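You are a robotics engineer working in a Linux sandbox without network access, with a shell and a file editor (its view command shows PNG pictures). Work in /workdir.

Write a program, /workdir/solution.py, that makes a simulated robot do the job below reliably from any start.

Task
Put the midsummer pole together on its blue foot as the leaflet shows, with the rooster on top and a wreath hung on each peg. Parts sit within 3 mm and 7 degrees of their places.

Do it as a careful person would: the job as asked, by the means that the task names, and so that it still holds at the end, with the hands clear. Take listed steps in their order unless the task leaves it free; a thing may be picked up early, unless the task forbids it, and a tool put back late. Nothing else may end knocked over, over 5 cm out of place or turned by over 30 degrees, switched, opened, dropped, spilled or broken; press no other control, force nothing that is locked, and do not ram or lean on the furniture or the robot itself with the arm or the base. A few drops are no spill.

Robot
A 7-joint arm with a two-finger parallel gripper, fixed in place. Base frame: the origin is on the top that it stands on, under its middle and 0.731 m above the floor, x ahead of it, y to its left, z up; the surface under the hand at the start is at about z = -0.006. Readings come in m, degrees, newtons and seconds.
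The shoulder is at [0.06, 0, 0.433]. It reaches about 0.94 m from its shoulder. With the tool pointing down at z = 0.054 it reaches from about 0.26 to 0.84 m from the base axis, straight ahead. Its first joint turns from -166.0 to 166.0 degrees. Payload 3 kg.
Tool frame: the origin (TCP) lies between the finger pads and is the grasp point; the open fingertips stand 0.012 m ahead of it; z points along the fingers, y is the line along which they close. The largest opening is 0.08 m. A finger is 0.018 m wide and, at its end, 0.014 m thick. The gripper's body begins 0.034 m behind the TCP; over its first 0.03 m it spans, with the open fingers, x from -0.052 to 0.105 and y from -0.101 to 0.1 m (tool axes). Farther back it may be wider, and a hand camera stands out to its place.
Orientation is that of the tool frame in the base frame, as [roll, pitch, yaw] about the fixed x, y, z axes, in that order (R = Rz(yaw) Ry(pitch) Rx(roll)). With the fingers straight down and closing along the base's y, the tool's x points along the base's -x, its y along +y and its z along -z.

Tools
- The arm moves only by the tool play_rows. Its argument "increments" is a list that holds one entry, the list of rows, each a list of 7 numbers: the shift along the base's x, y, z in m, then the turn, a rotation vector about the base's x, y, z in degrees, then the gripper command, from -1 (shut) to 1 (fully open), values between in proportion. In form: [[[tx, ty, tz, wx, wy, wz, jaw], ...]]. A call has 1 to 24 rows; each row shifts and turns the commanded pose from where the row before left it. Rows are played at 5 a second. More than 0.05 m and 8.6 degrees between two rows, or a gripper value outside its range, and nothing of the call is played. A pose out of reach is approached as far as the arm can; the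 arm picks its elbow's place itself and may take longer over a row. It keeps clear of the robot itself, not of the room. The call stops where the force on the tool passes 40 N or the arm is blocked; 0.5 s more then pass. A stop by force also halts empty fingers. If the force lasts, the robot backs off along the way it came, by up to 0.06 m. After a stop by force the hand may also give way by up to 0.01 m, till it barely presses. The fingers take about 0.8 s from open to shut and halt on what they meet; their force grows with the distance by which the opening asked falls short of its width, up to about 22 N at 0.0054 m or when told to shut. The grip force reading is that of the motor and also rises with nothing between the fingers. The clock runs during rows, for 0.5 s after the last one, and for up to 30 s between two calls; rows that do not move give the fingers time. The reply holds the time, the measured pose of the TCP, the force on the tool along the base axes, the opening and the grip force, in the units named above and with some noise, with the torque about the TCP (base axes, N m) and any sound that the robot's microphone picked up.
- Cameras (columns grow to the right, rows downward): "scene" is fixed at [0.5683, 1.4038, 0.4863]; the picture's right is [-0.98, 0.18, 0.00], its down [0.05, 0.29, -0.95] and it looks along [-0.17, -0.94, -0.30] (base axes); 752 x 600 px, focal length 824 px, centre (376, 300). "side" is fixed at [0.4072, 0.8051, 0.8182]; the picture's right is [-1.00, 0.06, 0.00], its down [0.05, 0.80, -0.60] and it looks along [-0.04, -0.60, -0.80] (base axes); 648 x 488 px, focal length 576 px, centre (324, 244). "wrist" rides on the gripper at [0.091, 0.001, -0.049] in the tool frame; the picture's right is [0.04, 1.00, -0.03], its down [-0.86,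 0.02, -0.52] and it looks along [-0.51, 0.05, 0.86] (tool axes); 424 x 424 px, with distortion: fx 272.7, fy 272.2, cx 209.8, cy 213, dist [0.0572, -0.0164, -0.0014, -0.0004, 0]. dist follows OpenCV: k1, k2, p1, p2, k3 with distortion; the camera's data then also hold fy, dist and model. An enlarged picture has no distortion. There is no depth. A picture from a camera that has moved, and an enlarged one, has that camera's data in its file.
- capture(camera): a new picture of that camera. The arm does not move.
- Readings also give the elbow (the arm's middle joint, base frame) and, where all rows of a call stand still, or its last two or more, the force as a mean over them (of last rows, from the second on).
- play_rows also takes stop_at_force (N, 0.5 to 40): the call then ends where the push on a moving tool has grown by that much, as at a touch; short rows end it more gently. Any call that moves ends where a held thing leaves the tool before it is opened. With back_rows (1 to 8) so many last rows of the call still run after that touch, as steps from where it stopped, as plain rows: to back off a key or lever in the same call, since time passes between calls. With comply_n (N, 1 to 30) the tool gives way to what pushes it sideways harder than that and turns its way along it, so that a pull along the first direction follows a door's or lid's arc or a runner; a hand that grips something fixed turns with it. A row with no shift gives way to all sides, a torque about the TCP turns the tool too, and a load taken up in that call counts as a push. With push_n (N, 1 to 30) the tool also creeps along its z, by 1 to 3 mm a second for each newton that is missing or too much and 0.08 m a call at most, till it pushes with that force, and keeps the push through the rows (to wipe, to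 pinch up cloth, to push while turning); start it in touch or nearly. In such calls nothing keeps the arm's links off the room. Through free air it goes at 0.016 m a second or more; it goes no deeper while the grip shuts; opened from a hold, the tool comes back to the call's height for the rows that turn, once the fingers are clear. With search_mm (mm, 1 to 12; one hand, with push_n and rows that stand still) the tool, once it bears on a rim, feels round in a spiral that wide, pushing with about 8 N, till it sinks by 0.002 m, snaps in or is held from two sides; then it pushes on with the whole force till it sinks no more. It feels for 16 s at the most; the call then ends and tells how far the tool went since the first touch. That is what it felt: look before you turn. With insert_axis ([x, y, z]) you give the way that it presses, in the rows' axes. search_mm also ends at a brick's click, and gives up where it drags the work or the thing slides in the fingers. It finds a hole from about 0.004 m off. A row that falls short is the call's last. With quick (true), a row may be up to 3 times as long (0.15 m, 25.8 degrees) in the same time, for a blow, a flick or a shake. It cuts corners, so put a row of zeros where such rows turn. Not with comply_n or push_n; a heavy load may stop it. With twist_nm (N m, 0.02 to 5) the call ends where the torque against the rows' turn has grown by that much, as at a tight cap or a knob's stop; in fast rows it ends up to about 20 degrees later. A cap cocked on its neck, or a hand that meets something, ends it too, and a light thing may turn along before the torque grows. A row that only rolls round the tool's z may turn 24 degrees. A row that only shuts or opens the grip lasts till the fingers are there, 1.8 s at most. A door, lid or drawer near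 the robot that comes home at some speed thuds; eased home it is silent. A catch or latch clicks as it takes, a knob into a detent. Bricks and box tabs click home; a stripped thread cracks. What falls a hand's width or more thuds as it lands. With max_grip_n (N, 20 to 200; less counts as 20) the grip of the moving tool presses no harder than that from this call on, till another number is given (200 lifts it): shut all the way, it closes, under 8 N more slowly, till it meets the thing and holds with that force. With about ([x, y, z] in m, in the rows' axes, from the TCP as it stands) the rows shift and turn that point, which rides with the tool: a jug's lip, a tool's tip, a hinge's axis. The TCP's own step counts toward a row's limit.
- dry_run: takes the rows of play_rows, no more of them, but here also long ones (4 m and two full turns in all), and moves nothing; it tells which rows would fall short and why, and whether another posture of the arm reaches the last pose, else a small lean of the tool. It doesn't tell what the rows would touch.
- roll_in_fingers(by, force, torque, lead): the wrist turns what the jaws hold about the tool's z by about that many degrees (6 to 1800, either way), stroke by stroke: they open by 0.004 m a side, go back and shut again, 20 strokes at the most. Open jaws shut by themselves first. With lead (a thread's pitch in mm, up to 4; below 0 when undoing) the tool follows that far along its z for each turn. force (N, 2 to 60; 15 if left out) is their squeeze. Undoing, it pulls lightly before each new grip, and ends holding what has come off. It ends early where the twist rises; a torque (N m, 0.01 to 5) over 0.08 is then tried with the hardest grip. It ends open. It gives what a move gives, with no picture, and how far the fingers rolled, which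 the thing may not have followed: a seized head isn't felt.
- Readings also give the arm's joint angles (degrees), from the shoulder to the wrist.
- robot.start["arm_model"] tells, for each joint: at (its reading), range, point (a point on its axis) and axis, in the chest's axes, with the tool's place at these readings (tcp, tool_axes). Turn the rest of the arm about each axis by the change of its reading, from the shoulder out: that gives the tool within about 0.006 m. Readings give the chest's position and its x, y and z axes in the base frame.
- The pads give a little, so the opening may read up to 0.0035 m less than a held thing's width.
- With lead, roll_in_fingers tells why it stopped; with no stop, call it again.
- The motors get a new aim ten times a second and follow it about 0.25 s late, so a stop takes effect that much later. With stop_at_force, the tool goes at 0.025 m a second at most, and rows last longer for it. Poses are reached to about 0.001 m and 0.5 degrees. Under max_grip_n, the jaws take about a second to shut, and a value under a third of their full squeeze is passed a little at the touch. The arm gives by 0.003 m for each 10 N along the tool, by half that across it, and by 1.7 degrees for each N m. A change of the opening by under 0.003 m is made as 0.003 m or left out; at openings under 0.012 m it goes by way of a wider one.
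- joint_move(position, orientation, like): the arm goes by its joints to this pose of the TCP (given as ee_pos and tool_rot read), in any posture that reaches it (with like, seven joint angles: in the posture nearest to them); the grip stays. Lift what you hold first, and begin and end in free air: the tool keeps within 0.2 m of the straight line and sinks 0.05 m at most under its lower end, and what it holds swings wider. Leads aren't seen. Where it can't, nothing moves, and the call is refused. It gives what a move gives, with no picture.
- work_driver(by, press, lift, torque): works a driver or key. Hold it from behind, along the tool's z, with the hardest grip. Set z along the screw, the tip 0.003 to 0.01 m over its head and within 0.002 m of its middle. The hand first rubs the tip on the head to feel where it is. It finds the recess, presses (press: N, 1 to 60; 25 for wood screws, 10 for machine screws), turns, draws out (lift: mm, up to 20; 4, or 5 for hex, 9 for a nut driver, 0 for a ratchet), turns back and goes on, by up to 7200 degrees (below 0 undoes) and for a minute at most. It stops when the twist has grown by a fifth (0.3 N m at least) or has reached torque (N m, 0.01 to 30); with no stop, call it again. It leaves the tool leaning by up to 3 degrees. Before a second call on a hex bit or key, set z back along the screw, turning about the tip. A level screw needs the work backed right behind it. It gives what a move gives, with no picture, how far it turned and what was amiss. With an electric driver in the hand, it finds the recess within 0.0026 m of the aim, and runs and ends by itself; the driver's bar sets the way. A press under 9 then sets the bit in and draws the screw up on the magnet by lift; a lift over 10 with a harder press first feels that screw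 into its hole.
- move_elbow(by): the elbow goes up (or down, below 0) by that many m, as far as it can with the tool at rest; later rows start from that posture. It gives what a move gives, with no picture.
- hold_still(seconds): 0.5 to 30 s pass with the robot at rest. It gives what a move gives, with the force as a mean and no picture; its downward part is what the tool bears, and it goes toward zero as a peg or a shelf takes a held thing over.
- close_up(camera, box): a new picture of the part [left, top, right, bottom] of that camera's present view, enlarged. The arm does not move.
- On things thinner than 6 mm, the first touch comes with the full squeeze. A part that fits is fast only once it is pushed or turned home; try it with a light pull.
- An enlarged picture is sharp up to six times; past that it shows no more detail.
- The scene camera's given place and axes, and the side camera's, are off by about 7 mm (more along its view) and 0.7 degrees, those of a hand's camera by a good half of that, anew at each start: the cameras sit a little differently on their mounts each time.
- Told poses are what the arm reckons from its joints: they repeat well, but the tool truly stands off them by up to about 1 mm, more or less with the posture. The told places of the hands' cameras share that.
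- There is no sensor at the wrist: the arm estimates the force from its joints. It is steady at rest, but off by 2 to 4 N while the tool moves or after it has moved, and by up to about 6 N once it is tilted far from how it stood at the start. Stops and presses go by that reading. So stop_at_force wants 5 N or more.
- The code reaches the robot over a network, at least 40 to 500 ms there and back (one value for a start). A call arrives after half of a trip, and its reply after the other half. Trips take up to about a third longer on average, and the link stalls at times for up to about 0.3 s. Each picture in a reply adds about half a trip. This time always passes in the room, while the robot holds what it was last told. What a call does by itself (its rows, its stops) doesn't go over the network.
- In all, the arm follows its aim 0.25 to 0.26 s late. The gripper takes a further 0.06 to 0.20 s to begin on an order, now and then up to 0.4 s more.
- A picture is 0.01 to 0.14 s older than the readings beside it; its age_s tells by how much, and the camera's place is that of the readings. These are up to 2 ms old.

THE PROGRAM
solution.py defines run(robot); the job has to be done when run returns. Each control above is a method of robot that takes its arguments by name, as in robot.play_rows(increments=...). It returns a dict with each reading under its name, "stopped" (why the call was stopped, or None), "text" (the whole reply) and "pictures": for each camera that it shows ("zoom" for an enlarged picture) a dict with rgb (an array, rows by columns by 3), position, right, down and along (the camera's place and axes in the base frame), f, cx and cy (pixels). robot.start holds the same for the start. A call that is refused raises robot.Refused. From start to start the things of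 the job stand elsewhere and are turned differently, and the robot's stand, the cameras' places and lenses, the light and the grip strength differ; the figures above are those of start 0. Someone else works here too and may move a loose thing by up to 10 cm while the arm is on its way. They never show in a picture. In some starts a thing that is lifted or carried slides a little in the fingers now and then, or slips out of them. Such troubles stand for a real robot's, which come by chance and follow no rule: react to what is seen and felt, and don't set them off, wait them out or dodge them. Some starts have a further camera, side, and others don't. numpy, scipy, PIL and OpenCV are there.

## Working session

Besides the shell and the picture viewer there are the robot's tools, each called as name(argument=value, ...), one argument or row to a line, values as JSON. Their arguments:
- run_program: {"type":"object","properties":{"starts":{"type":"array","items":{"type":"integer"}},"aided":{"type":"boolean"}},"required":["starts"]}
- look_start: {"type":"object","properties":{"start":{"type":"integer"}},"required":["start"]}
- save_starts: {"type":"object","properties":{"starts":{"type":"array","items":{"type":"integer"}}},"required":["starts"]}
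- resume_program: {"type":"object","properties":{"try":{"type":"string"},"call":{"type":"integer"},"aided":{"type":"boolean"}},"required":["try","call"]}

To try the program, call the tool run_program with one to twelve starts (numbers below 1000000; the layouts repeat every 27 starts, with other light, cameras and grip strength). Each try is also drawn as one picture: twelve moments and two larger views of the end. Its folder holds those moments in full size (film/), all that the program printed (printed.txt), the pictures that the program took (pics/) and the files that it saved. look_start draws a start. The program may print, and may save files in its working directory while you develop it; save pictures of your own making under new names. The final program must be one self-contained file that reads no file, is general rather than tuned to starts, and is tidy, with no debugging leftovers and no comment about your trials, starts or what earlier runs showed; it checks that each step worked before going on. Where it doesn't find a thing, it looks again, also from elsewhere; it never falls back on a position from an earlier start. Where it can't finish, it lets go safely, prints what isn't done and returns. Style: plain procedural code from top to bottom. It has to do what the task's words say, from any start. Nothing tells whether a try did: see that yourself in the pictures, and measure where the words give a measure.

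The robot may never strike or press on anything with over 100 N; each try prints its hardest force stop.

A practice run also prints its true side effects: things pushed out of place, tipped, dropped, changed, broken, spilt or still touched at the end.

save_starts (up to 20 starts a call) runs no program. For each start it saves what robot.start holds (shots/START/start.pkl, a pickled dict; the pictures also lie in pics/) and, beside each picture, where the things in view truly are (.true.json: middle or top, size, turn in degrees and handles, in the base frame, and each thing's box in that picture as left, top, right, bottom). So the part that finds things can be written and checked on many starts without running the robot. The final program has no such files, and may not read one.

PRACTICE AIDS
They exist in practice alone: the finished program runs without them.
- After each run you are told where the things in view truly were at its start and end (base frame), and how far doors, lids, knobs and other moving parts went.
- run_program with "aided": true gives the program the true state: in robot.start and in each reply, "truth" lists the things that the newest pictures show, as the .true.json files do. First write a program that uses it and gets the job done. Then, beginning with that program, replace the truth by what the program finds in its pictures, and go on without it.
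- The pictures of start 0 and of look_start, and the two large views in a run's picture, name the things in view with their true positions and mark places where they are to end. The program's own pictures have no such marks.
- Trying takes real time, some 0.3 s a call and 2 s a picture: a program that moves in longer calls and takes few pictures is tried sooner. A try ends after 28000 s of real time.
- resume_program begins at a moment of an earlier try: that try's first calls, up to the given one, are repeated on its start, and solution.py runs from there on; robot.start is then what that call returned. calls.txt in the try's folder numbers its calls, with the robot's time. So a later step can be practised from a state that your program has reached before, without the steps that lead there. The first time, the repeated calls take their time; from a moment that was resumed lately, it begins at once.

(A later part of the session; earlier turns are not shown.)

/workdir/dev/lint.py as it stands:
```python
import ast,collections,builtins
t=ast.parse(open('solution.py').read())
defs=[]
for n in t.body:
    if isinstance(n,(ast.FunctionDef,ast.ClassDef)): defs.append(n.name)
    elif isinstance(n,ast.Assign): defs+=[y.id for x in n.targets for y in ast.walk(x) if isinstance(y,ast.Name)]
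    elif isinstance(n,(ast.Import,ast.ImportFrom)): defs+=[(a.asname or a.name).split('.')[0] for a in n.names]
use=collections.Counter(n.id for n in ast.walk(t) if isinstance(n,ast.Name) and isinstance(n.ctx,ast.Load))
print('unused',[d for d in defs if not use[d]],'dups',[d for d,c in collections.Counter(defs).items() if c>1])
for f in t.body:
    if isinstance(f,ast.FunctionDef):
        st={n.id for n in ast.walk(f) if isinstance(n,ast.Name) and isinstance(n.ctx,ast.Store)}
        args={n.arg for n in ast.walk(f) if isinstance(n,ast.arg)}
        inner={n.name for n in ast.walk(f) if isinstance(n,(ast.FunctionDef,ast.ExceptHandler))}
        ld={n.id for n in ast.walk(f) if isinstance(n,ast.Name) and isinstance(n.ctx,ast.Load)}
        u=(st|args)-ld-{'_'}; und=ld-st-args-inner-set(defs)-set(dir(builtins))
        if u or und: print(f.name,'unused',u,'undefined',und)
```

run_program(
  starts=[2785,2786,2787,2788,2789,2790,2791,2792,2793,2794],
)

```text
start 2785: the program ran to its end; ended at 761 s after 543 calls; force stops 0; side effects: none; picture: runs/060_start2785/film.png
truly, at the start (base frame, m): pole foot middle [0.045, -0.454, 0.017], turned -110.0 degrees; leafy pole middle [0.138, -0.329, 0.079], turned -90.0 degrees; spoked garland middle [0.173, -0.233, 0.004], turned -171.0 degrees; leafy crossbar middle [0.031, -0.273, 0.005], turned -71.0 degrees; pole spire middle [0.077, -0.727, 0.029], turned 128.0 degrees; gilt rooster middle [0.14, -0.677, 0.018], turned 82.0 degrees; flower wreath middle [0.006, -0.606, 0.024], turned 85.0 degrees; flower wreath middle [0.017, -0.692, 0.024], turned 89.0 degrees; midsummer pole leaflet middle [0.387, -0.537, 0.124], turned -93.0 degrees; disc player play key middle [0.491, -0.266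, 0.031], slid to -0.0 (shut 0.0, open 0.002); folded glasses middle [0.551, -0.151, 0.053], turned -65.0 degrees; disc player middle [0.555, -0.192, 0.01], turned -93.0 degrees; mobile phone middle [0.583, -0.433, -0.004], turned 5.0 degrees; disc player lid middle [0.554, -0.151, 0.026], turned to -0.0 degrees (shut 0.0, open 75.0); pocket diary middle [0.325, -0.089, -0.001], turned -85.0 degrees; shaggy troll figure middle [0.692, -0.523, 0.221], turned -85.0 degrees
truly, at the end (base frame, m): pole foot middle [0.045, -0.454, 0.017], turned -110.0 degrees; leafy pole middle [0.045, -0.454, 0.091], turned -20.0 degrees; spoked garland middle [0.046, -0.454, 0.091], turned 160.0 degrees; leafy crossbar middle [0.055, -0.458, 0.147], turned 70.0 degrees; pole spire middle [0.045, -0.454, 0.186], turned -20.0 degrees; gilt rooster middle [0.045, -0.455, 0.225], turned 70.0 degrees; flower wreath middle [0.042, -0.521, 0.131], turned 69.0 degrees; flower wreath middle [0.084, -0.4, 0.131], turned -111.0 degrees; midsummer pole board middle [0.07, -0.463, 0.004], turned -95.0 degrees
truly, parts that move: disc player play key slides from 0 (shut) to 2 (open) mm: -0 at the start, -0 to -0 on the way, -0 at the end; disc player lid turns from 0 (shut) to 75 (open) degrees: -0 at the start, -0 to -0 on the way, -0 at the end
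Trying again: the garland has been moved.
The midsummer pole is put together.

start 2786: the program ran to its end; ended at 926 s after 585 calls; force stops 0; side effects: none; picture: runs/060_start2786/film.png
truly, at the start (base frame, m): pole foot middle [0.454, 0.129, 0.024], turned -75.0 degrees; leafy pole middle [0.28, 0.194, 0.085], turned -178.0 degrees; spoked garland middle [0.332, 0.195, 0.011], turned -30.0 degrees; leafy crossbar middle [0.235, 0.062, 0.011], turned 10.0 degrees; pole spire middle [0.685, 0.25, 0.035], turned 116.0 degrees; gilt rooster middle [0.602, 0.248, 0.025], turned 72.0 degrees; flower wreath middle [0.572, 0.1, 0.03], turned -178.0 degrees; flower wreath middle [0.664, 0.103, 0.03], turned -178.0 degrees; midsummer pole board middle [0.422, 0.144, 0.011], turned 2.0 degrees; midsummer pole leaflet middle [0.476, 0.495, 0.131], turned 3.0 degrees
truly, at the end (base frame, m): pole foot middle [0.454, 0.129, 0.024], turned -75.0 degrees; leafy pole middle [0.454, 0.128, 0.097], turned -165.0 degrees; spoked garland middle [0.454, 0.129, 0.098], turned -165.0 degrees; leafy crossbar middle [0.457, 0.118, 0.153], turned 15.0 degrees; pole spire middle [0.454, 0.128, 0.192], turned 105.0 degrees; gilt rooster middle [0.454, 0.128, 0.232], turned 15.0 degrees; flower wreath middle [0.397, 0.094, 0.138], turned -167.0 degrees; flower wreath middle [0.522, 0.126, 0.138], turned -165.0 degrees; midsummer pole board middle [0.422, 0.144, 0.011], turned 2.0 degrees
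truly, parts that move: disc player play key slides from 0 (shut) to 2 (open) mm: -0 at the start, -0 to -0 on the way, -0 at the end
Trying again: the first wreath did not sit well.
The midsummer pole is put together.

start 2787: the program ran to its end; ended at 1053 s after 594 calls; force stops 0; side effects: none; picture: runs/060_start2787/film.png
truly, at the start (base frame, m): pole foot middle [0.378, 0.144, 0.02], turned 124.0 degrees; leafy pole middle [0.579, 0.196, 0.081], turned 124.0 degrees; spoked garland middle [0.68, 0.234, 0.007], turned -178.0 degrees; leafy crossbar middle [0.519, 0.305, 0.007], turned 21.0 degrees; pole spire middle [0.283, 0.001, 0.031], turned -17.0 degrees; gilt rooster middle [0.231, -0.091, 0.015], turned -179.0 degrees; flower wreath middle [0.27, 0.077, 0.026], turned 41.0 degrees; flower wreath middle [0.2, 0.017, 0.026], turned 41.0 degrees; midsummer pole board middle [0.415, 0.135, 0.007], turned -139.0 degrees
truly, at the end (base frame, m): pole foot middle [0.379, 0.144, 0.02], turned 124.0 degrees; leafy pole middle [0.379, 0.144, 0.093], turned 124.0 degrees; spoked garland middle [0.38, 0.145, 0.094], turned 34.0 degrees; leafy crossbar middle [0.389, 0.15, 0.149], turned 124.0 degrees; pole spire middle [0.38, 0.144, 0.188], turned -146.0 degrees; gilt rooster middle [0.38, 0.144, 0.228], turned 125.0 degrees; flower wreath middle [0.431, 0.102, 0.134], turned 125.0 degrees; flower wreath middle [0.358, 0.207, 0.134], turned -56.0 degrees; midsummer pole board middle [0.415, 0.135, 0.007], turned -139.0 degrees
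truly, parts that move: disc player play key slides from 0 (shut) to 2 (open) mm: -0 at the start, -0 to -0 on the way, -0 at the end; disc player lid turns from 0 (shut) to 75 (open) degrees: -0 at the start, -0 to -0 on the way, -0 at the end
Trying again: the rooster could not be lined up.
Trying again: the second wreath had to be laid handier.
The midsummer pole is put together.

start 2788: the program ran to its end; ended at 821 s after 523 calls; force stops 0; side effects: none; picture: runs/060_start2788/film.png
truly, at the start (base frame, m): pole foot middle [0.388, -0.218, 0.016], turned -63.0 degrees; leafy pole middle [0.318, -0.108, 0.078], turned 146.0 degrees; spoked garland middle [0.287, 0.005, 0.003], turned 160.0 degrees; leafy crossbar middle [0.224, -0.111, 0.004], turned 162.0 degrees; pole spire middle [0.519, -0.358, 0.028], turned 30.0 degrees; gilt rooster middle [0.502, -0.3, 0.017], turned 22.0 degrees; flower wreath middle [0.454, -0.371, 0.023], turned 133.0 degrees; flower wreath middle [0.508, -0.456, 0.023], turned 134.0 degrees; disc player play key middle [0.527, 0.216, 0.03], slid to -0.0 (shut 0.0, open 0.002); midsummer pole leaflet middle [0.68, -0.026, 0.123], turned -45.0 degrees; pocket diary middle [0.359, 0.183, -0.002], turned -9.0 degrees; folded glasses middle [0.482, 0.337, 0.052], turned -17.0 degrees; disc player middle [0.515, 0.313, 0.009], turned -45.0 degrees; disc player lid middle [0.484, 0.34, 0.025], turned to -0.0 degrees (shut 0.0, open 75.0); mobile phone middle [0.709, 0.183, -0.005], turned 51.0 degrees; radio aerial tip middle [0.552, 0.461, 0.404], slid to 0.0 (shut 0.0, open 0.17)
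truly, at the end (base frame, m): pole foot middle [0.388, -0.218, 0.016], turned -63.0 degrees; leafy pole middle [0.388, -0.218, 0.09], turned 27.0 degrees; spoked garland middle [0.388, -0.218, 0.09], turned -153.0 degrees; leafy crossbar middle [0.398, -0.212, 0.146], turned 117.0 degrees; pole spire middle [0.388, -0.218, 0.185], turned -63.0 degrees; gilt rooster middle [0.388, -0.218, 0.224], turned 116.0 degrees; flower wreath middle [0.435, -0.265, 0.131], turned 117.0 degrees; flower wreath middle [0.375, -0.152, 0.13], turned -65.0 degrees; midsummer pole board middle [0.391, -0.229, 0.003], turned -47.0 degrees
truly, parts that move: disc player play key slides from 0 (shut) to 2 (open) mm: -0 at the start, -0 to -0 on the way, -0 at the end; disc player lid turns from 0 (shut) to 75 (open) degrees: -0 at the start, -0 to -0 on the way, -0 at the end; radio aerial tip slides from 0 (shut) to 170 (open) mm: 0 at the start, 0 to 0 on the way, 0 at the end
The midsummer pole is put together.

start 2789: the program ran to its end; ended at 764 s after 551 calls; force stops 0; side effects: none; picture: runs/060_start2789/film.png
truly, at the start (base frame, m): pole foot middle [0.41, 0.223, 0.022], turned 85.0 degrees; leafy pole middle [0.568, 0.248, 0.084], turned 42.0 degrees; spoked garland middle [0.674, 0.32, 0.009], turned 59.0 degrees; leafy crossbar middle [0.534, 0.352, 0.01], turned -156.0 degrees; pole spire middle [0.287, -0.055, 0.034], turned 162.0 degrees; gilt rooster middle [0.279, 0.044, 0.023], turned -159.0 degrees; flower wreath middle [0.284, 0.133, 0.028], turned -136.0 degrees; flower wreath middle [0.217, 0.099, 0.028], turned 49.0 degrees; midsummer pole leaflet middle [0.586, -0.093, 0.129], turned -143.0 degrees; stack of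 papers middle [0.36, -0.383, 0.244], turned -138.0 degrees; blue folder middle [0.358, -0.385, 0.257], turned -137.0 degrees; black folder middle [0.363, -0.383, 0.231], turned -138.0 degrees; stack of papers middle [0.361, -0.383, 0.218], turned -139.0 degrees; black folder middle [0.361, -0.382, 0.205], turned -139.0 degrees; midsummer pole board middle [0.427, 0.195, 0.009], turned -138.0 degrees; stack of papers middle [0.359, -0.382, 0.156], turned -138.0 degrees
truly, at the end (base frame, m): pole foot middle [0.41, 0.223, 0.022], turned 85.0 degrees; leafy pole middle [0.41, 0.224, 0.096], turned -95.0 degrees; spoked garland middle [0.41, 0.224, 0.096], turned -93.0 degrees; leafy crossbar middle [0.421, 0.223, 0.152], turned 85.0 degrees; pole spire middle [0.41, 0.224, 0.191], turned -5.0 degrees; gilt rooster middle [0.41, 0.223, 0.23], turned 83.0 degrees; flower wreath middle [0.423, 0.158, 0.136], turned -95.0 degrees; flower wreath middle [0.434, 0.286, 0.136], turned 83.0 degrees; midsummer pole board middle [0.427, 0.195, 0.009], turned -138.0 degrees
truly, parts that move: disc player play key slides from 0 (shut) to 2 (open) mm: -0 at the start, -0 to -0 on the way, -0 at the end; disc player lid turns from 0 (shut) to 75 (open) degrees: -0 at the start, -0 to -0 on the way, -0 at the end
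The midsummer pole is put together.

start 2790: the program ran to its end; ended at 1160 s after 730 calls; force stops 0; side effects: none; picture: runs/060_start2790/film.png
truly, at the start (base frame, m): pole foot middle [0.42, 0.273, 0.023], turned 116.0 degrees; leafy pole middle [0.575, 0.33, 0.085], turned 48.0 degrees; spoked garland middle [0.698, 0.385, 0.009], turned -150.0 degrees; leafy crossbar middle [0.506, 0.426, 0.011], turned 35.0 degrees; pole spire middle [0.312, 0.007, 0.035], turned 160.0 degrees; gilt rooster middle [0.27, 0.025, 0.024], turned 84.0 degrees; flower wreath middle [0.308, 0.173, 0.029], turned 49.0 degrees; flower wreath middle [0.241, 0.095, 0.029], turned 47.0 degrees; midsummer pole board middle [0.421, 0.25, 0.01], turned -132.0 degrees
truly, at the end (base frame, m): pole foot middle [0.42, 0.273, 0.023], turned 116.0 degrees; leafy pole middle [0.42, 0.273, 0.097], turned 26.0 degrees; spoked garland middle [0.42, 0.274, 0.097], turned 116.0 degrees; leafy crossbar middle [0.43, 0.279, 0.153], turned 116.0 degrees; pole spire middle [0.42, 0.274, 0.192], turned -154.0 degrees; gilt rooster middle [0.42, 0.273, 0.231], turned 115.0 degrees; flower wreath middle [0.464, 0.224, 0.138], turned 117.0 degrees; flower wreath middle [0.408, 0.339, 0.137], turned 118.0 degrees; midsummer pole board middle [0.421, 0.251, 0.01], turned -132.0 degrees
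truly, parts that move: disc player play key slides from 0 (shut) to 2 (open) mm: -0 at the start, -0 to -0 on the way, -0 at the end; disc player lid turns from 0 (shut) to 75 (open) degrees: -0 at the start, -0 to -0 on the way, -0 at the end; radio tuning dial turns from 0 (shut) to 280 (open) degrees: 35 at the start, 35 to 35 on the way, 35 at the end
Trying again: the rooster slipped out of the fingers.
Trying again: the rooster had to be laid handier.
Trying again: the rooster did not sit well.
Trying again: the first wreath did not sit well.
Trying again: the pole was not straight.
The midsummer pole is put together.

start 2791: the program ran to its end; ended at 767 s after 546 calls; force stops 1, the hardest at 40 N; side effects: none; picture: runs/060_start2791/film.png
truly, at the start (base frame, m): pole foot middle [0.477, -0.225, 0.024], turned 122.0 degrees; leafy pole middle [0.382, -0.046, 0.085], turned 129.0 degrees; spoked garland middle [0.301, 0.027, 0.011], turned -124.0 degrees; leafy crossbar middle [0.285, -0.119, 0.011], turned 123.0 degrees; pole spire middle [0.567, -0.192, 0.035], turned 110.0 degrees; gilt rooster middle [0.676, -0.357, 0.025], turned -178.0 degrees; flower wreath middle [0.537, -0.338, 0.03], turned 138.0 degrees; flower wreath middle [0.605, -0.4, 0.03], turned 138.0 degrees; radio aerial tip middle [0.56, 0.5, 0.412], slid to 0.0 (shut 0.0, open 0.17); disc player play key middle [0.557, 0.253, 0.038], slid to -0.0 (shut 0.0, open 0.002); folded glasses middle [0.501, 0.37, 0.059], turned -12.0 degrees; tall troll figure middle [0.726, 0.432, 0.226], turned -32.0 degrees; disc player lid middle [0.503, 0.373, 0.033], turned to -0.0 degrees (shut 0.0, open 75.0); radio aerial middle [0.457, 0.538, 0.237], turned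 to -0.0 degrees (shut 0.0, open 115.0); small troll figure middle [0.624, 0.512, 0.196], turned -39.0 degrees; disc player middle [0.536, 0.349, 0.017], turned -40.0 degrees
truly, at the end (base frame, m): pole foot middle [0.477, -0.225, 0.024], turned 122.0 degrees; leafy pole middle [0.477, -0.225, 0.097], turned 32.0 degrees; spoked garland middle [0.478, -0.225, 0.098], turned -57.0 degrees; leafy crossbar middle [0.487, -0.219, 0.153], turned 122.0 degrees; pole spire middle [0.477, -0.225, 0.192], turned 122.0 degrees; gilt rooster middle [0.478, -0.226, 0.232], turned 122.0 degrees; flower wreath middle [0.528, -0.269, 0.138], turned 122.0 degrees; flower wreath middle [0.459, -0.161, 0.138], turned -57.0 degrees; midsummer pole board middle [0.461, -0.201, 0.011], turned -42.0 degrees
truly, parts that move: radio aerial tip slides from 0 (shut) to 170 (open) mm: 0 at the start, 0 to 0 on the way, 0 at the end; disc player play key slides from 0 (shut) to 2 (open) mm: -0 at the start, -0 to -0 on the way, -0 at the end; disc player lid turns from 0 (shut) to 75 (open) degrees: -0 at the start, -0 to -0 on the way, -0 at the end; radio aerial turns from 0 (shut) to 115 (open) degrees: -0 at the start, -0 to -0 on the way, -0 at the end
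Trying again: the crossbar has been moved.
The midsummer pole is put together.

start 2792: the program ran to its end; ended at 851 s after 593 calls; force stops 0; side effects: none; picture: runs/060_start2792/film.png
truly, at the start (base frame, m): pole foot middle [0.388, 0.152, 0.024], turned 18.0 degrees; leafy pole middle [0.258, 0.224, 0.086], turned -95.0 degrees; spoked garland middle [0.488, 0.238, 0.011], turned -82.0 degrees; leafy crossbar middle [0.207, 0.132, 0.012], turned 170.0 degrees; pole spire middle [0.606, 0.247, 0.036], turned -131.0 degrees; gilt rooster middle [0.629, 0.167, 0.025], turned -73.0 degrees; flower wreath middle [0.558, 0.098, 0.03], turned 163.0 degrees; flower wreath middle [0.64, 0.124, 0.03], turned -179.0 degrees; disc player play key middle [0.159, 0.569, 0.038], slid to -0.0 (shut 0.0, open 0.002); midsummer pole leaflet middle [0.457, 0.495, 0.131], turned 11.0 degrees; pocket diary middle [0.084, 0.41, 0.006], turned -59.0 degrees; tall troll figure middle [0.217, 0.803, 0.227], turned -11.0 degrees; folded glasses middle [0.039, 0.617, 0.06], turned 31.0 degrees; disc player middle [0.079, 0.625, 0.017], turned 3.0 degrees; mobile phone middle [0.304, 0.658, 0.003], turned 92.0 degrees; disc player lid middle [0.038, 0.62, 0.033], turned to -0.0 degrees (shut 0.0, open 75.0)
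truly, at the end (base frame, m): pole foot middle [0.388, 0.152, 0.024], turned 18.0 degrees; leafy pole middle [0.388, 0.153, 0.098], turned 108.0 degrees; spoked garland middle [0.388, 0.153, 0.098], turned -72.0 degrees; leafy crossbar middle [0.385, 0.164, 0.154], turned -161.0 degrees; pole spire middle [0.388, 0.153, 0.193], turned -161.0 degrees; gilt rooster middle [0.388, 0.153, 0.232], turned -161.0 degrees; flower wreath middle [0.443, 0.193, 0.138], turned 39.0 degrees; flower wreath middle [0.321, 0.151, 0.138], turned -162.0 degrees; midsummer pole leaflet middle [0.457, 0.495, 0.131], turned 11.0 degrees; midsummer pole board middle [0.399, 0.171, 0.011], turned 1.0 degrees
truly, parts that move: disc player play key slides from 0 (shut) to 2 (open) mm: -0 at the start, -0 to -0 on the way, -0 at the end; disc player lid turns from 0 (shut) to 75 (open) degrees: -0 at the start, -0 to -0 on the way, -0 at the end
Trying again: the rooster slipped out of the fingers.
Trying again: the rooster had to be laid handier.
The midsummer pole is put together.

start 2793: the program ran to its end; ended at 765 s after 500 calls; force stops 0; side effects: none; picture: runs/060_start2793/film.png
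truly, at the start (base frame, m): pole foot middle [0.459, -0.192, 0.017], turned -45.0 degrees; leafy pole middle [0.368, -0.077, 0.078], turned 135.0 degrees; spoked garland middle [0.275, -0.031, 0.004], turned -97.0 degrees; leafy crossbar middle [0.264, -0.121, 0.004], turned 147.0 degrees; pole spire middle [0.569, -0.282, 0.028], turned 33.0 degrees; gilt rooster middle [0.645, -0.261, 0.018], turned 164.0 degrees; flower wreath middle [0.509, -0.352, 0.023], turned 137.0 degrees; flower wreath middle [0.594, -0.4, 0.023], turned 140.0 degrees; shaggy troll figure middle [0.775, 0.319, 0.221], turned -31.0 degrees; tall troll figure middle [0.704, 0.449, 0.219], turned -21.0 degrees; mobile phone middle [0.684, 0.236, -0.005], turned 54.0 degrees; midsummer pole leaflet middle [0.683, 0.012, 0.123], turned -38.0 degrees; small troll figure middle [0.571, 0.505, 0.188], turned 21.0 degrees; folded glasses middle [0.462, 0.367, 0.052], turned -10.0 degrees; disc player middle [0.498, 0.348, 0.01], turned -38.0 degrees; disc player lid middle [0.464, 0.37, 0.026], turned to -0.0 degrees (shut 0.0, open 75.0)
truly, at the end (base frame, m): pole foot middle [0.459, -0.192, 0.017], turned -45.0 degrees; leafy pole middle [0.459, -0.192, 0.09], turned 135.0 degrees; spoked garland middle [0.459, -0.193, 0.091], turned -135.0 degrees; leafy crossbar middle [0.468, -0.184, 0.146], turned 135.0 degrees; pole spire middle [0.46, -0.192, 0.185], turned -45.0 degrees; gilt rooster middle [0.461, -0.192, 0.225], turned 135.0 degrees; flower wreath middle [0.518, -0.224, 0.131], turned -47.0 degrees; flower wreath middle [0.428, -0.134, 0.131], turned -44.0 degrees; midsummer pole board middle [0.441, -0.209, 0.004], turned -40.0 degrees
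truly, parts that move: disc player lid turns from 0 (shut) to 75 (open) degrees: -0 at the start, -0 to -0 on the way, -0 at the end; radio aerial tip slides from 0 (shut) to 170 (open) mm: 0 at the start, 0 to 0 on the way, 0 at the end
Trying again: the pole was not straight.
The midsummer pole is put together.

start 2794: the program ran to its end; ended at 925 s after 546 calls; force stops 0; side effects: none; picture: runs/060_start2794/film.png
truly, at the start (base frame, m): pole foot middle [0.339, -0.132, 0.022], turned 39.0 degrees; leafy pole middle [0.335, -0.005, 0.084], turned 137.0 degrees; spoked garland middle [0.286, 0.067, 0.009], turned 4.0 degrees; leafy crossbar middle [0.228, -0.043, 0.01], turned -43.0 degrees; pole spire middle [0.453, -0.085, 0.034], turned -31.0 degrees; gilt rooster middle [0.566, -0.248, 0.023], turned -25.0 degrees; flower wreath middle [0.477, -0.253, 0.029], turned -35.0 degrees; flower wreath middle [0.528, -0.362, 0.029], turned 126.0 degrees; midsummer pole board middle [0.4, -0.141, 0.009], turned -43.0 degrees; midsummer pole leaflet middle [0.665, 0.052, 0.129], turned -47.0 degrees
truly, at the end (base frame, m): pole foot middle [0.339, -0.132, 0.022], turned 39.0 degrees; leafy pole middle [0.339, -0.132, 0.096], turned 129.0 degrees; spoked garland middle [0.339, -0.132, 0.096], turned -52.0 degrees; leafy crossbar middle [0.348, -0.125, 0.152], turned 129.0 degrees; pole spire middle [0.339, -0.132, 0.191], turned -50.0 degrees; gilt rooster middle [0.339, -0.132, 0.23], turned 129.0 degrees; flower wreath middle [0.393, -0.171, 0.136], turned -51.0 degrees; flower wreath middle [0.313, -0.071, 0.136], turned 130.0 degrees; midsummer pole board middle [0.4, -0.141, 0.009], turned -43.0 degrees
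truly, parts that move: disc player play key slides from 0 (shut) to 2 (open) mm: -0 at the start, -0 to -0 on the way, -0 at the end; disc player lid turns from 0 (shut) to 75 (open) degrees: -0 at the start, -0 to -0 on the way, -0 at the end
Trying again: the crossbar had to be laid handier.
Trying again: the pole was not straight.
The midsummer pole is put together.
```

```bash
cd /workdir && cat dev/judge.py && python3 dev/judge.py <<'EOF'
2785 45 -454 17 -110 45 -454 91 -20 46 -454 91 160 55 -458 147 70 45 -454 186 -20 45 -455 225 70 42 -521 131 69 84 -400 131 -111
2786 454 129 24 -75 454 128 97 -165 454 129 98 -165 457 118 153 15 454 128 192 105 454 128 232 15 397 94 138 -167 522 126 138 -165
2787 379 144 20 124 379 144 93 124 380 145 94 34 389 150 149 124 380 144 188 -146 380 144 228 125 431 102 134 125 358 207 134 -56
2788 388 -218 16 -63 388 -218 90 27 388 -218 90 -153 398 -212 146 117 388 -218 185 -63 388 -218 224 116 435 -265 131 117 375 -152 130 -65
2789 410 223 22 85 410 224 96 -95 410 224 96 -93 421 223 152 85 410 224 191 -5 410 223 230 83 423 158 136 -95 434 286 136 83
2790 420 273 23 116 420 273 97 26 420 274 97 116 430 279 153 116 420 274 192 -154 420 273 231 115 464 224 138 117 408 339 137 118
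2791 477 -225 24 122 477 -225 97 32 478 -225 98 -57 487 -219 153 122 477 -225 192 122 478 -226 232 122 528 -269 138 122 459 -161 138 -57
2792 388 152 24 18 388 153 98 108 388 153 98 -72 385 164 154 -161 388 153 193 -161 388 153 232 -161 443 193 138 39 321 151 138 -162
2793 459 -192 17 -45 459 -192 90 135 459 -193 91 -135 468 -184 146 135 460 -192 185 -45 461 -192 225 135 518 -224 131 -47 428 -134 131 -44
2794 339 -132 22 39 339 -132 96 129 339 -132 96 -52 348 -125 152 129 339 -132 191 -50 339 -132 230 129 393 -171 136 -51 313 -71 136 130
EOF
ls runs/060_start2792 runs/060_start2792/pics | tail -30; cat runs/060_start2792/printed.txt; cat src/*.py | cmp - solution.py && echo same
```

```text
import sys,numpy as np
# per line: start, then x y z yaw (mm, deg) of foot pole garland crossbar spire rooster wreath wreath
def R(a): a=np.radians(a); return np.array([[np.cos(a),-np.sin(a),0],[np.sin(a),np.cos(a),0],[0,0,1]])
def wrap(a,p): return (a+p/2)%p-p/2
for l in sys.stdin:
    v=np.array(l.split(),float)
    if not len(v): continue
    T=v[1:].reshape(8,4); f=T[0]; yaw=T[3,3]-wrap(T[3,3]-f[3],90)
    loc=(T[:,:3]-f[:3])@R(yaw)
    nom=np.array([(0,0,0),(0,0,73.5),(0,0,74),(0,-11,129.5),(0,0,168.5),(-0.7,0,208),(64*np.sign(loc[6,0]),-19,114.4),(64*np.sign(loc[7,0]),-19,114.4)])
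    d=np.linalg.norm(loc-nom,axis=1); a=wrap(T[:,3]-yaw,np.array([90,90,90,360,90,360,180,180]))
    rel=(T[6:,:3]-T[3,:3])@R(T[3,3])-(nom[6:]-nom[3])
    print(int(v[0]),'mm',d[1:].round(1),'deg',a[1:].astype(int),'wreaths on bar',rel.round(1).tolist(),'OK' if d.max()<3 and abs(a).max()<7 and np.linalg.norm(rel,axis=1).max()<3 else 'OUT')
2785 mm [0.5 1.  0.6 0.5 0.4 1.2 0.9] deg [ 0  0  0  0  0 -1 -1] wreaths on bar [[0.4, -1.3, -0.9], [0.4, 0.6, -0.9]] OK
2786 mm [1.1 0.  0.6 1.1 1.1 0.4 1.8] deg [ 0  0  0  0  0 -2  0] wreaths on bar [[-0.2, 0.3, 0.1], [0.9, -1.1, 0.1]] OK
2787 mm [0.5 1.4 1.  1.1 0.8 0.7 1.2] deg [0 0 0 0 1 1 0] wreaths on bar [[0.7, 0.0, 0.1], [0.6, 1.8, 0.1]] OK
2788 mm [0.5 0.  1.1 0.5 0.7 1.8 1. ] deg [ 0  0  0  0 -1  0 -2] wreaths on bar [[-0.0, -0.9, 0.1], [-0.1, 1.3, -0.9]] OK
2789 mm [1.1 1.  1.1 1.1 0.7 0.7 1.1] deg [ 0  2  0  0 -2  0 -2] wreaths on bar [[-0.6, 0.3, -0.9], [-0.1, 0.5, -0.9]] OK
2790 mm [0.5 1.  1.3 1.1 0.7 1.3 1.1] deg [ 0  0  0  0 -1  1  2] wreaths on bar [[-0.3, 1.6, 0.1], [-0.4, 1.5, -0.9]] OK
2791 mm [0.5 1.  0.9 0.5 0.7 1.1 0.6] deg [0 1 0 0 0 0 1] wreaths on bar [[-0.1, -0.3, 0.1], [0.0, 1.0, 0.1]] OK
2792 mm [1.1 1.  1.7 1.1 1.  3.2 0.9] deg [ 0  0  1  1  1 21  0] wreaths on bar [[-0.3, -0.5, -0.9], [0.7, -0.5, -0.9]] OUT
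2793 mm [0.5 1.  1.3 1.1 1.6 0.5 1.1] deg [ 0  0  0  0  0 -2  1] wreaths on bar [[0.4, 0.9, 0.1], [-0.4, 0.9, 0.1]] OK
2794 mm [0.5 0.  0.7 0.5 0.7 1.7 0.9] deg [ 0 -1  0  1  0  0  1] wreaths on bar [[-0.1, 2.0, -0.9], [-0.0, 1.2, -0.9]] OK
584_zoom.json
584_zoom.png
600_zoom.json
600_zoom.png
601_zoom.json
601_zoom.png
606_zoom.json
606_zoom.png
607_zoom.json
607_zoom.png
611_zoom.json
611_zoom.png
612_zoom.json
612_zoom.png
628_zoom.json
628_zoom.png
629_zoom.json
629_zoom.png
633_zoom.json
633_zoom.png
634_zoom.json
634_zoom.png
640_zoom.json
640_zoom.png
641_zoom.json
641_zoom.png
645_zoom.json
645_zoom.png
646_zoom.json
646_zoom.png
Trying again: the rooster slipped out of the fingers.
Trying again: the rooster had to be laid handier.
The midsummer pole is put together.
same
```

```bash
cd /workdir && ls runs/060_start2792 runs/060_start2792/film && python3 - <<'EOF'
from PIL import Image
ims=[Image.open(f'runs/060_start2792/pics/{n}_zoom.png').convert('RGB') for n in (628,629,633,634,640,641,645,646)]
print([i.size for i in ims])
W=480
o=Image.new('RGB',(W*4,W*2))
for k,i in enumerate(ims):
    i.thumbnail((W,W)); o.paste(i,((k%4)*W,(k//4)*W))
o.save('/tmp/m2792.png')
EOF
```

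```text
runs/060_start2792:
calls.txt
film
film.png
pics
printed.txt
solution.py

runs/060_start2792/film:
00_0s.png
01_36s.png
02_74s.png
03_98s.png
04_140s.png
05_194s.png
06_290s.png
07_400s.png
08_552s.png
09_646s.png
10_756s.png
11_851s.png
[(424, 424), (424, 424), (424, 424), (424, 424), (424, 424), (424, 424), (424, 424), (424, 424)]
```

View /tmp/m2792.png

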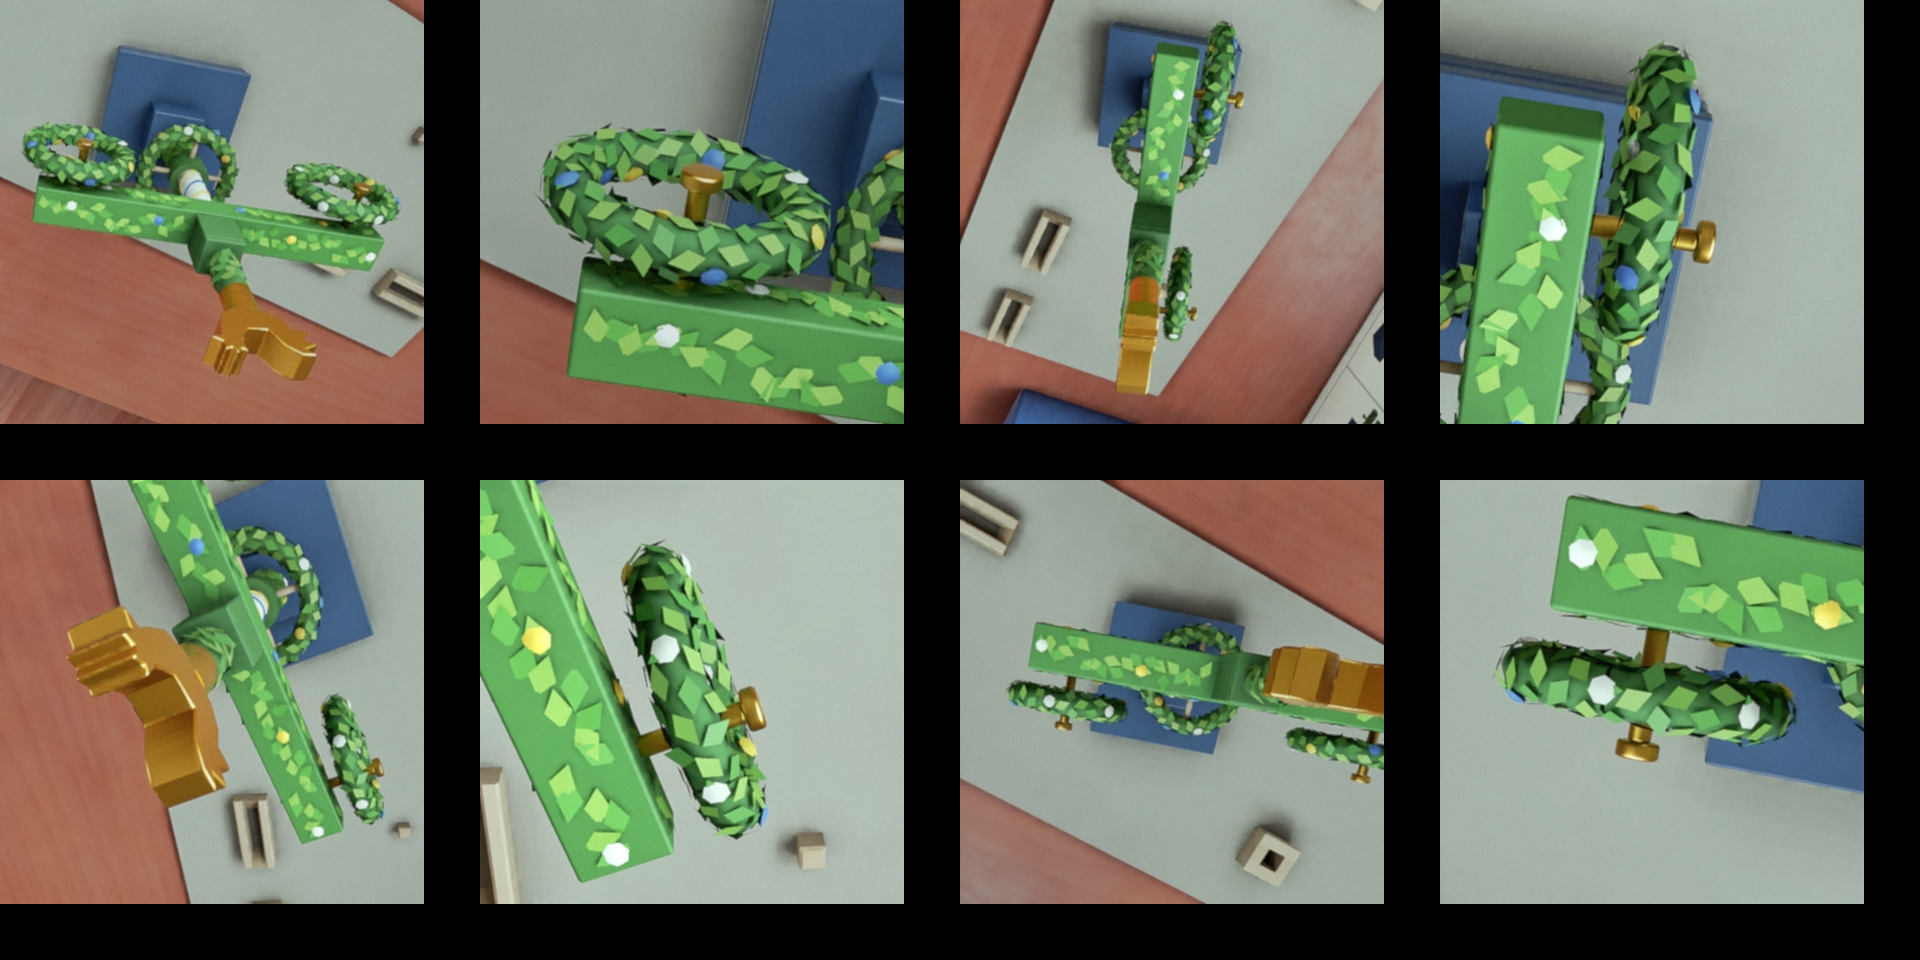

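```bash
cd /workdir && for d in runs/060_start*; do echo "== $d"; cat $d/printed.txt; cmp $d/solution.py solution.py; done; head -5 runs/060_start2791/calls.txt | cut -c1-300; grep -n -i "stop" runs/060_start2791/calls.txt | cut -c1-260 | head -40; python3 dev/lint.py
```

```text
== runs/060_start2785
Trying again: the garland has been moved.
The midsummer pole is put together.
== runs/060_start2786
Trying again: the first wreath did not sit well.
The midsummer pole is put together.
== runs/060_start2787
Trying again: the rooster could not be lined up.
Trying again: the second wreath had to be laid handier.
The midsummer pole is put together.
== runs/060_start2788
The midsummer pole is put together.
== runs/060_start2789
The midsummer pole is put together.
== runs/060_start2790
Trying again: the rooster slipped out of the fingers.
Trying again: the rooster had to be laid handier.
Trying again: the rooster did not sit well.
Trying again: the first wreath did not sit well.
Trying again: the pole was not straight.
The midsummer pole is put together.
== runs/060_start2791
Trying again: the crossbar has been moved.
The midsummer pole is put together.
== runs/060_start2792
Trying again: the rooster slipped out of the fingers.
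Trying again: the rooster had to be laid handier.
The midsummer pole is put together.
== runs/060_start2793
Trying again: the pole was not straight.
The midsummer pole is put together.
== runs/060_start2794
Trying again: the crossbar had to be laid handier.
Trying again: the pole was not straight.
The midsummer pole is put together.
1 1.0 s play_rows
2 1.1 s close_up
3 2.9 s joint_move
4 4.6 s joint_move
5 5.9 s joint_move
unused ['run'] dups []
```

```bash
cd /workdir && ls runs/060_start2791/film runs/060_start2790/film; sed -n 30,110p runs/060_start2791/calls.txt | tr '\n' ';'; grep -n "stopped" solution.py
```

```text
runs/060_start2790/film:
00_0s.png
01_34s.png
02_83s.png
03_121s.png
04_169s.png
05_259s.png
06_384s.png
07_596s.png
08_702s.png
09_820s.png
10_1008s.png
11_1160s.png

runs/060_start2791/film:
00_0s.png
01_33s.png
02_58s.png
03_95s.png
04_122s.png
05_170s.png
06_215s.png
07_326s.png
08_427s.png
09_589s.png
10_689s.png
11_767s.png
30 29.7 s joint_move;31 29.8 s close_up;32 30.0 s close_up;33 31.9 s joint_move;34 33.1 s joint_move;35 34.3 s joint_move;36 34.4 s close_up;37 36.2 s joint_move;38 37.7 s joint_move;39 39.1 s joint_move;40 39.2 s close_up;41 40.9 s joint_move;42 42.5 s joint_move;43 44.0 s joint_move;44 44.1 s close_up;45 45.9 s joint_move;46 47.5 s joint_move;47 49.1 s joint_move;48 50.7 s joint_move;49 50.8 s close_up;50 52.3 s joint_move;51 53.6 s joint_move;52 53.8 s close_up;53 55.3 s joint_move;54 56.6 s joint_move;55 57.9 s joint_move;56 58.0 s close_up;57 64.7 s joint_move;58 65.9 s joint_move;59 67.2 s joint_move;60 67.3 s close_up;61 69.0 s joint_move;62 70.5 s joint_move;63 72.0 s joint_move;64 72.2 s close_up;65 73.8 s joint_move;66 75.3 s joint_move;67 76.8 s joint_move;68 76.9 s close_up;69 78.6 s joint_move;70 80.1 s joint_move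;71 81.6 s joint_move;72 81.7 s close_up;73 83.7 s play_rows;74 83.8 s close_up;75 85.7 s joint_move;76 87.3 s joint_move;77 88.8 s joint_move;78 90.4 s joint_move;79 90.5 s close_up;80 92.2 s joint_move;81 93.7 s joint_move;82 95.2 s joint_move;83 95.3 s close_up;84 97.5 s play_rows;85 98.6 s joint_move;86 98.7 s close_up;87 100.0 s play_rows;88 101.0 s play_rows;89 105.0 s play_rows;90 105.1 s close_up;91 106.3 s play_rows;92 107.3 s play_rows;93 108.3 s play_rows;94 109.9 s play_rows;95 110.9 s play_rows;96 115.7 s play_rows;97 117.5 s joint_move;98 119.2 s joint_move;99 119.3 s close_up;100 119.5 s close_up;101 121.3 s play_rows;102 122.5 s play_rows;103 122.6 s close_up;104 122.8 s close_up;105 124.0 s play_rows;106 125.0 s play_rows;107 126.0 s play_rows;108 129.2 s play_rows;109 131.8 s play_rows;110 133.9 s play_rows;488:    if w["held"] and (reading["width"] < 0.5 * w["held width"] or "left the tool" in str(reading["stopped"])):
497:    """Play rows of shift and turn with the present grip; returns why they stopped, if they did."""
501:        if w["reading"]["stopped"]:
503:    return w["reading"]["stopped"]
601:    """Go slowly into unchecked room; if stopped twice at one place, back off and mark that as taken."""
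623:    if w["reading"]["stopped"] or apart(tool_pose(w), pose)[0] > 0.01:
624:        raise Trouble(f"a move fell short ({w['reading']['stopped']})")
```

View /workdir/runs/060_start2791/film.png

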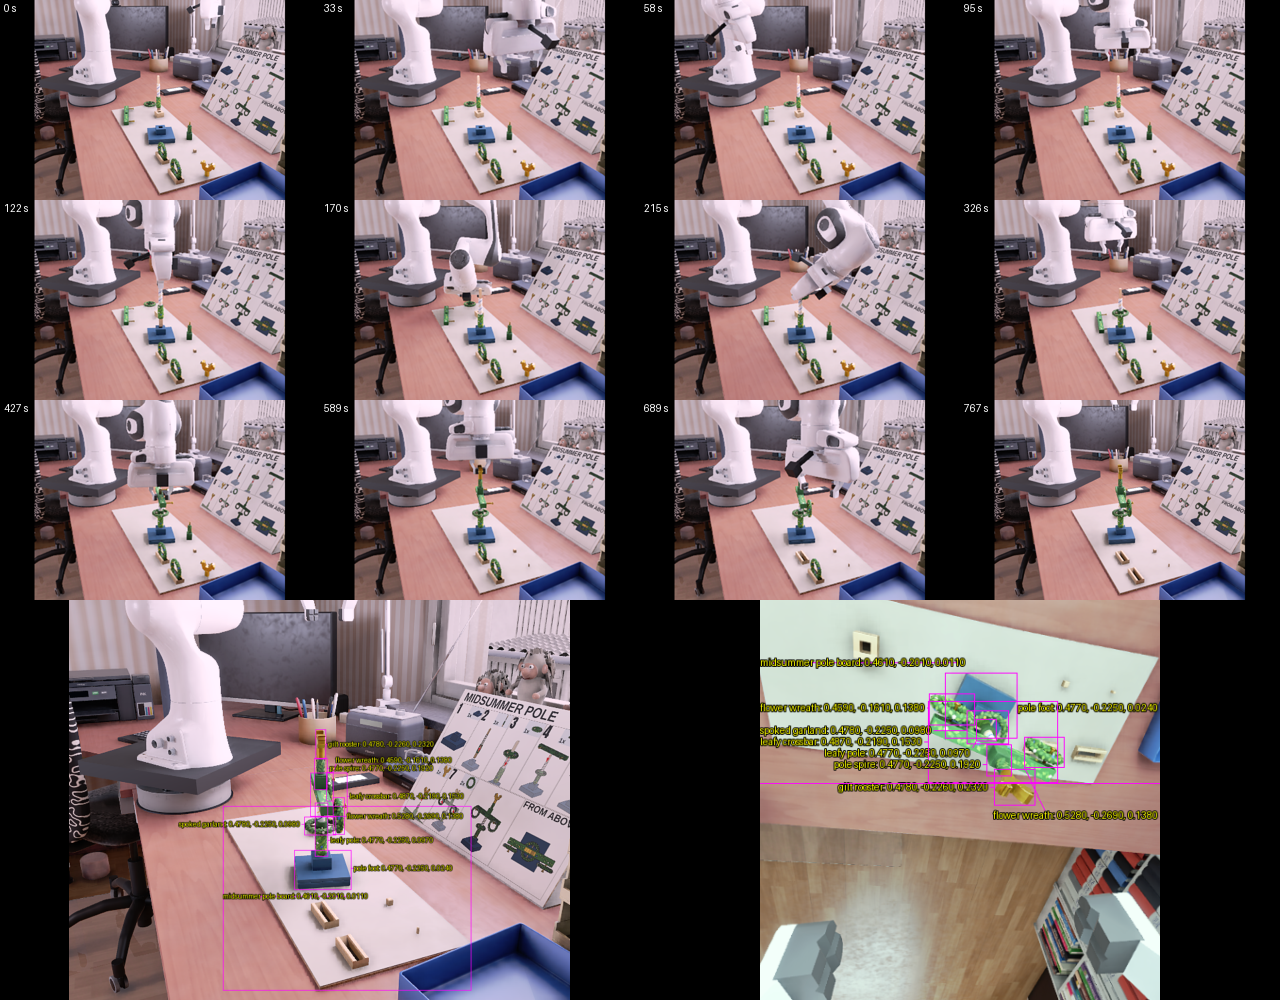

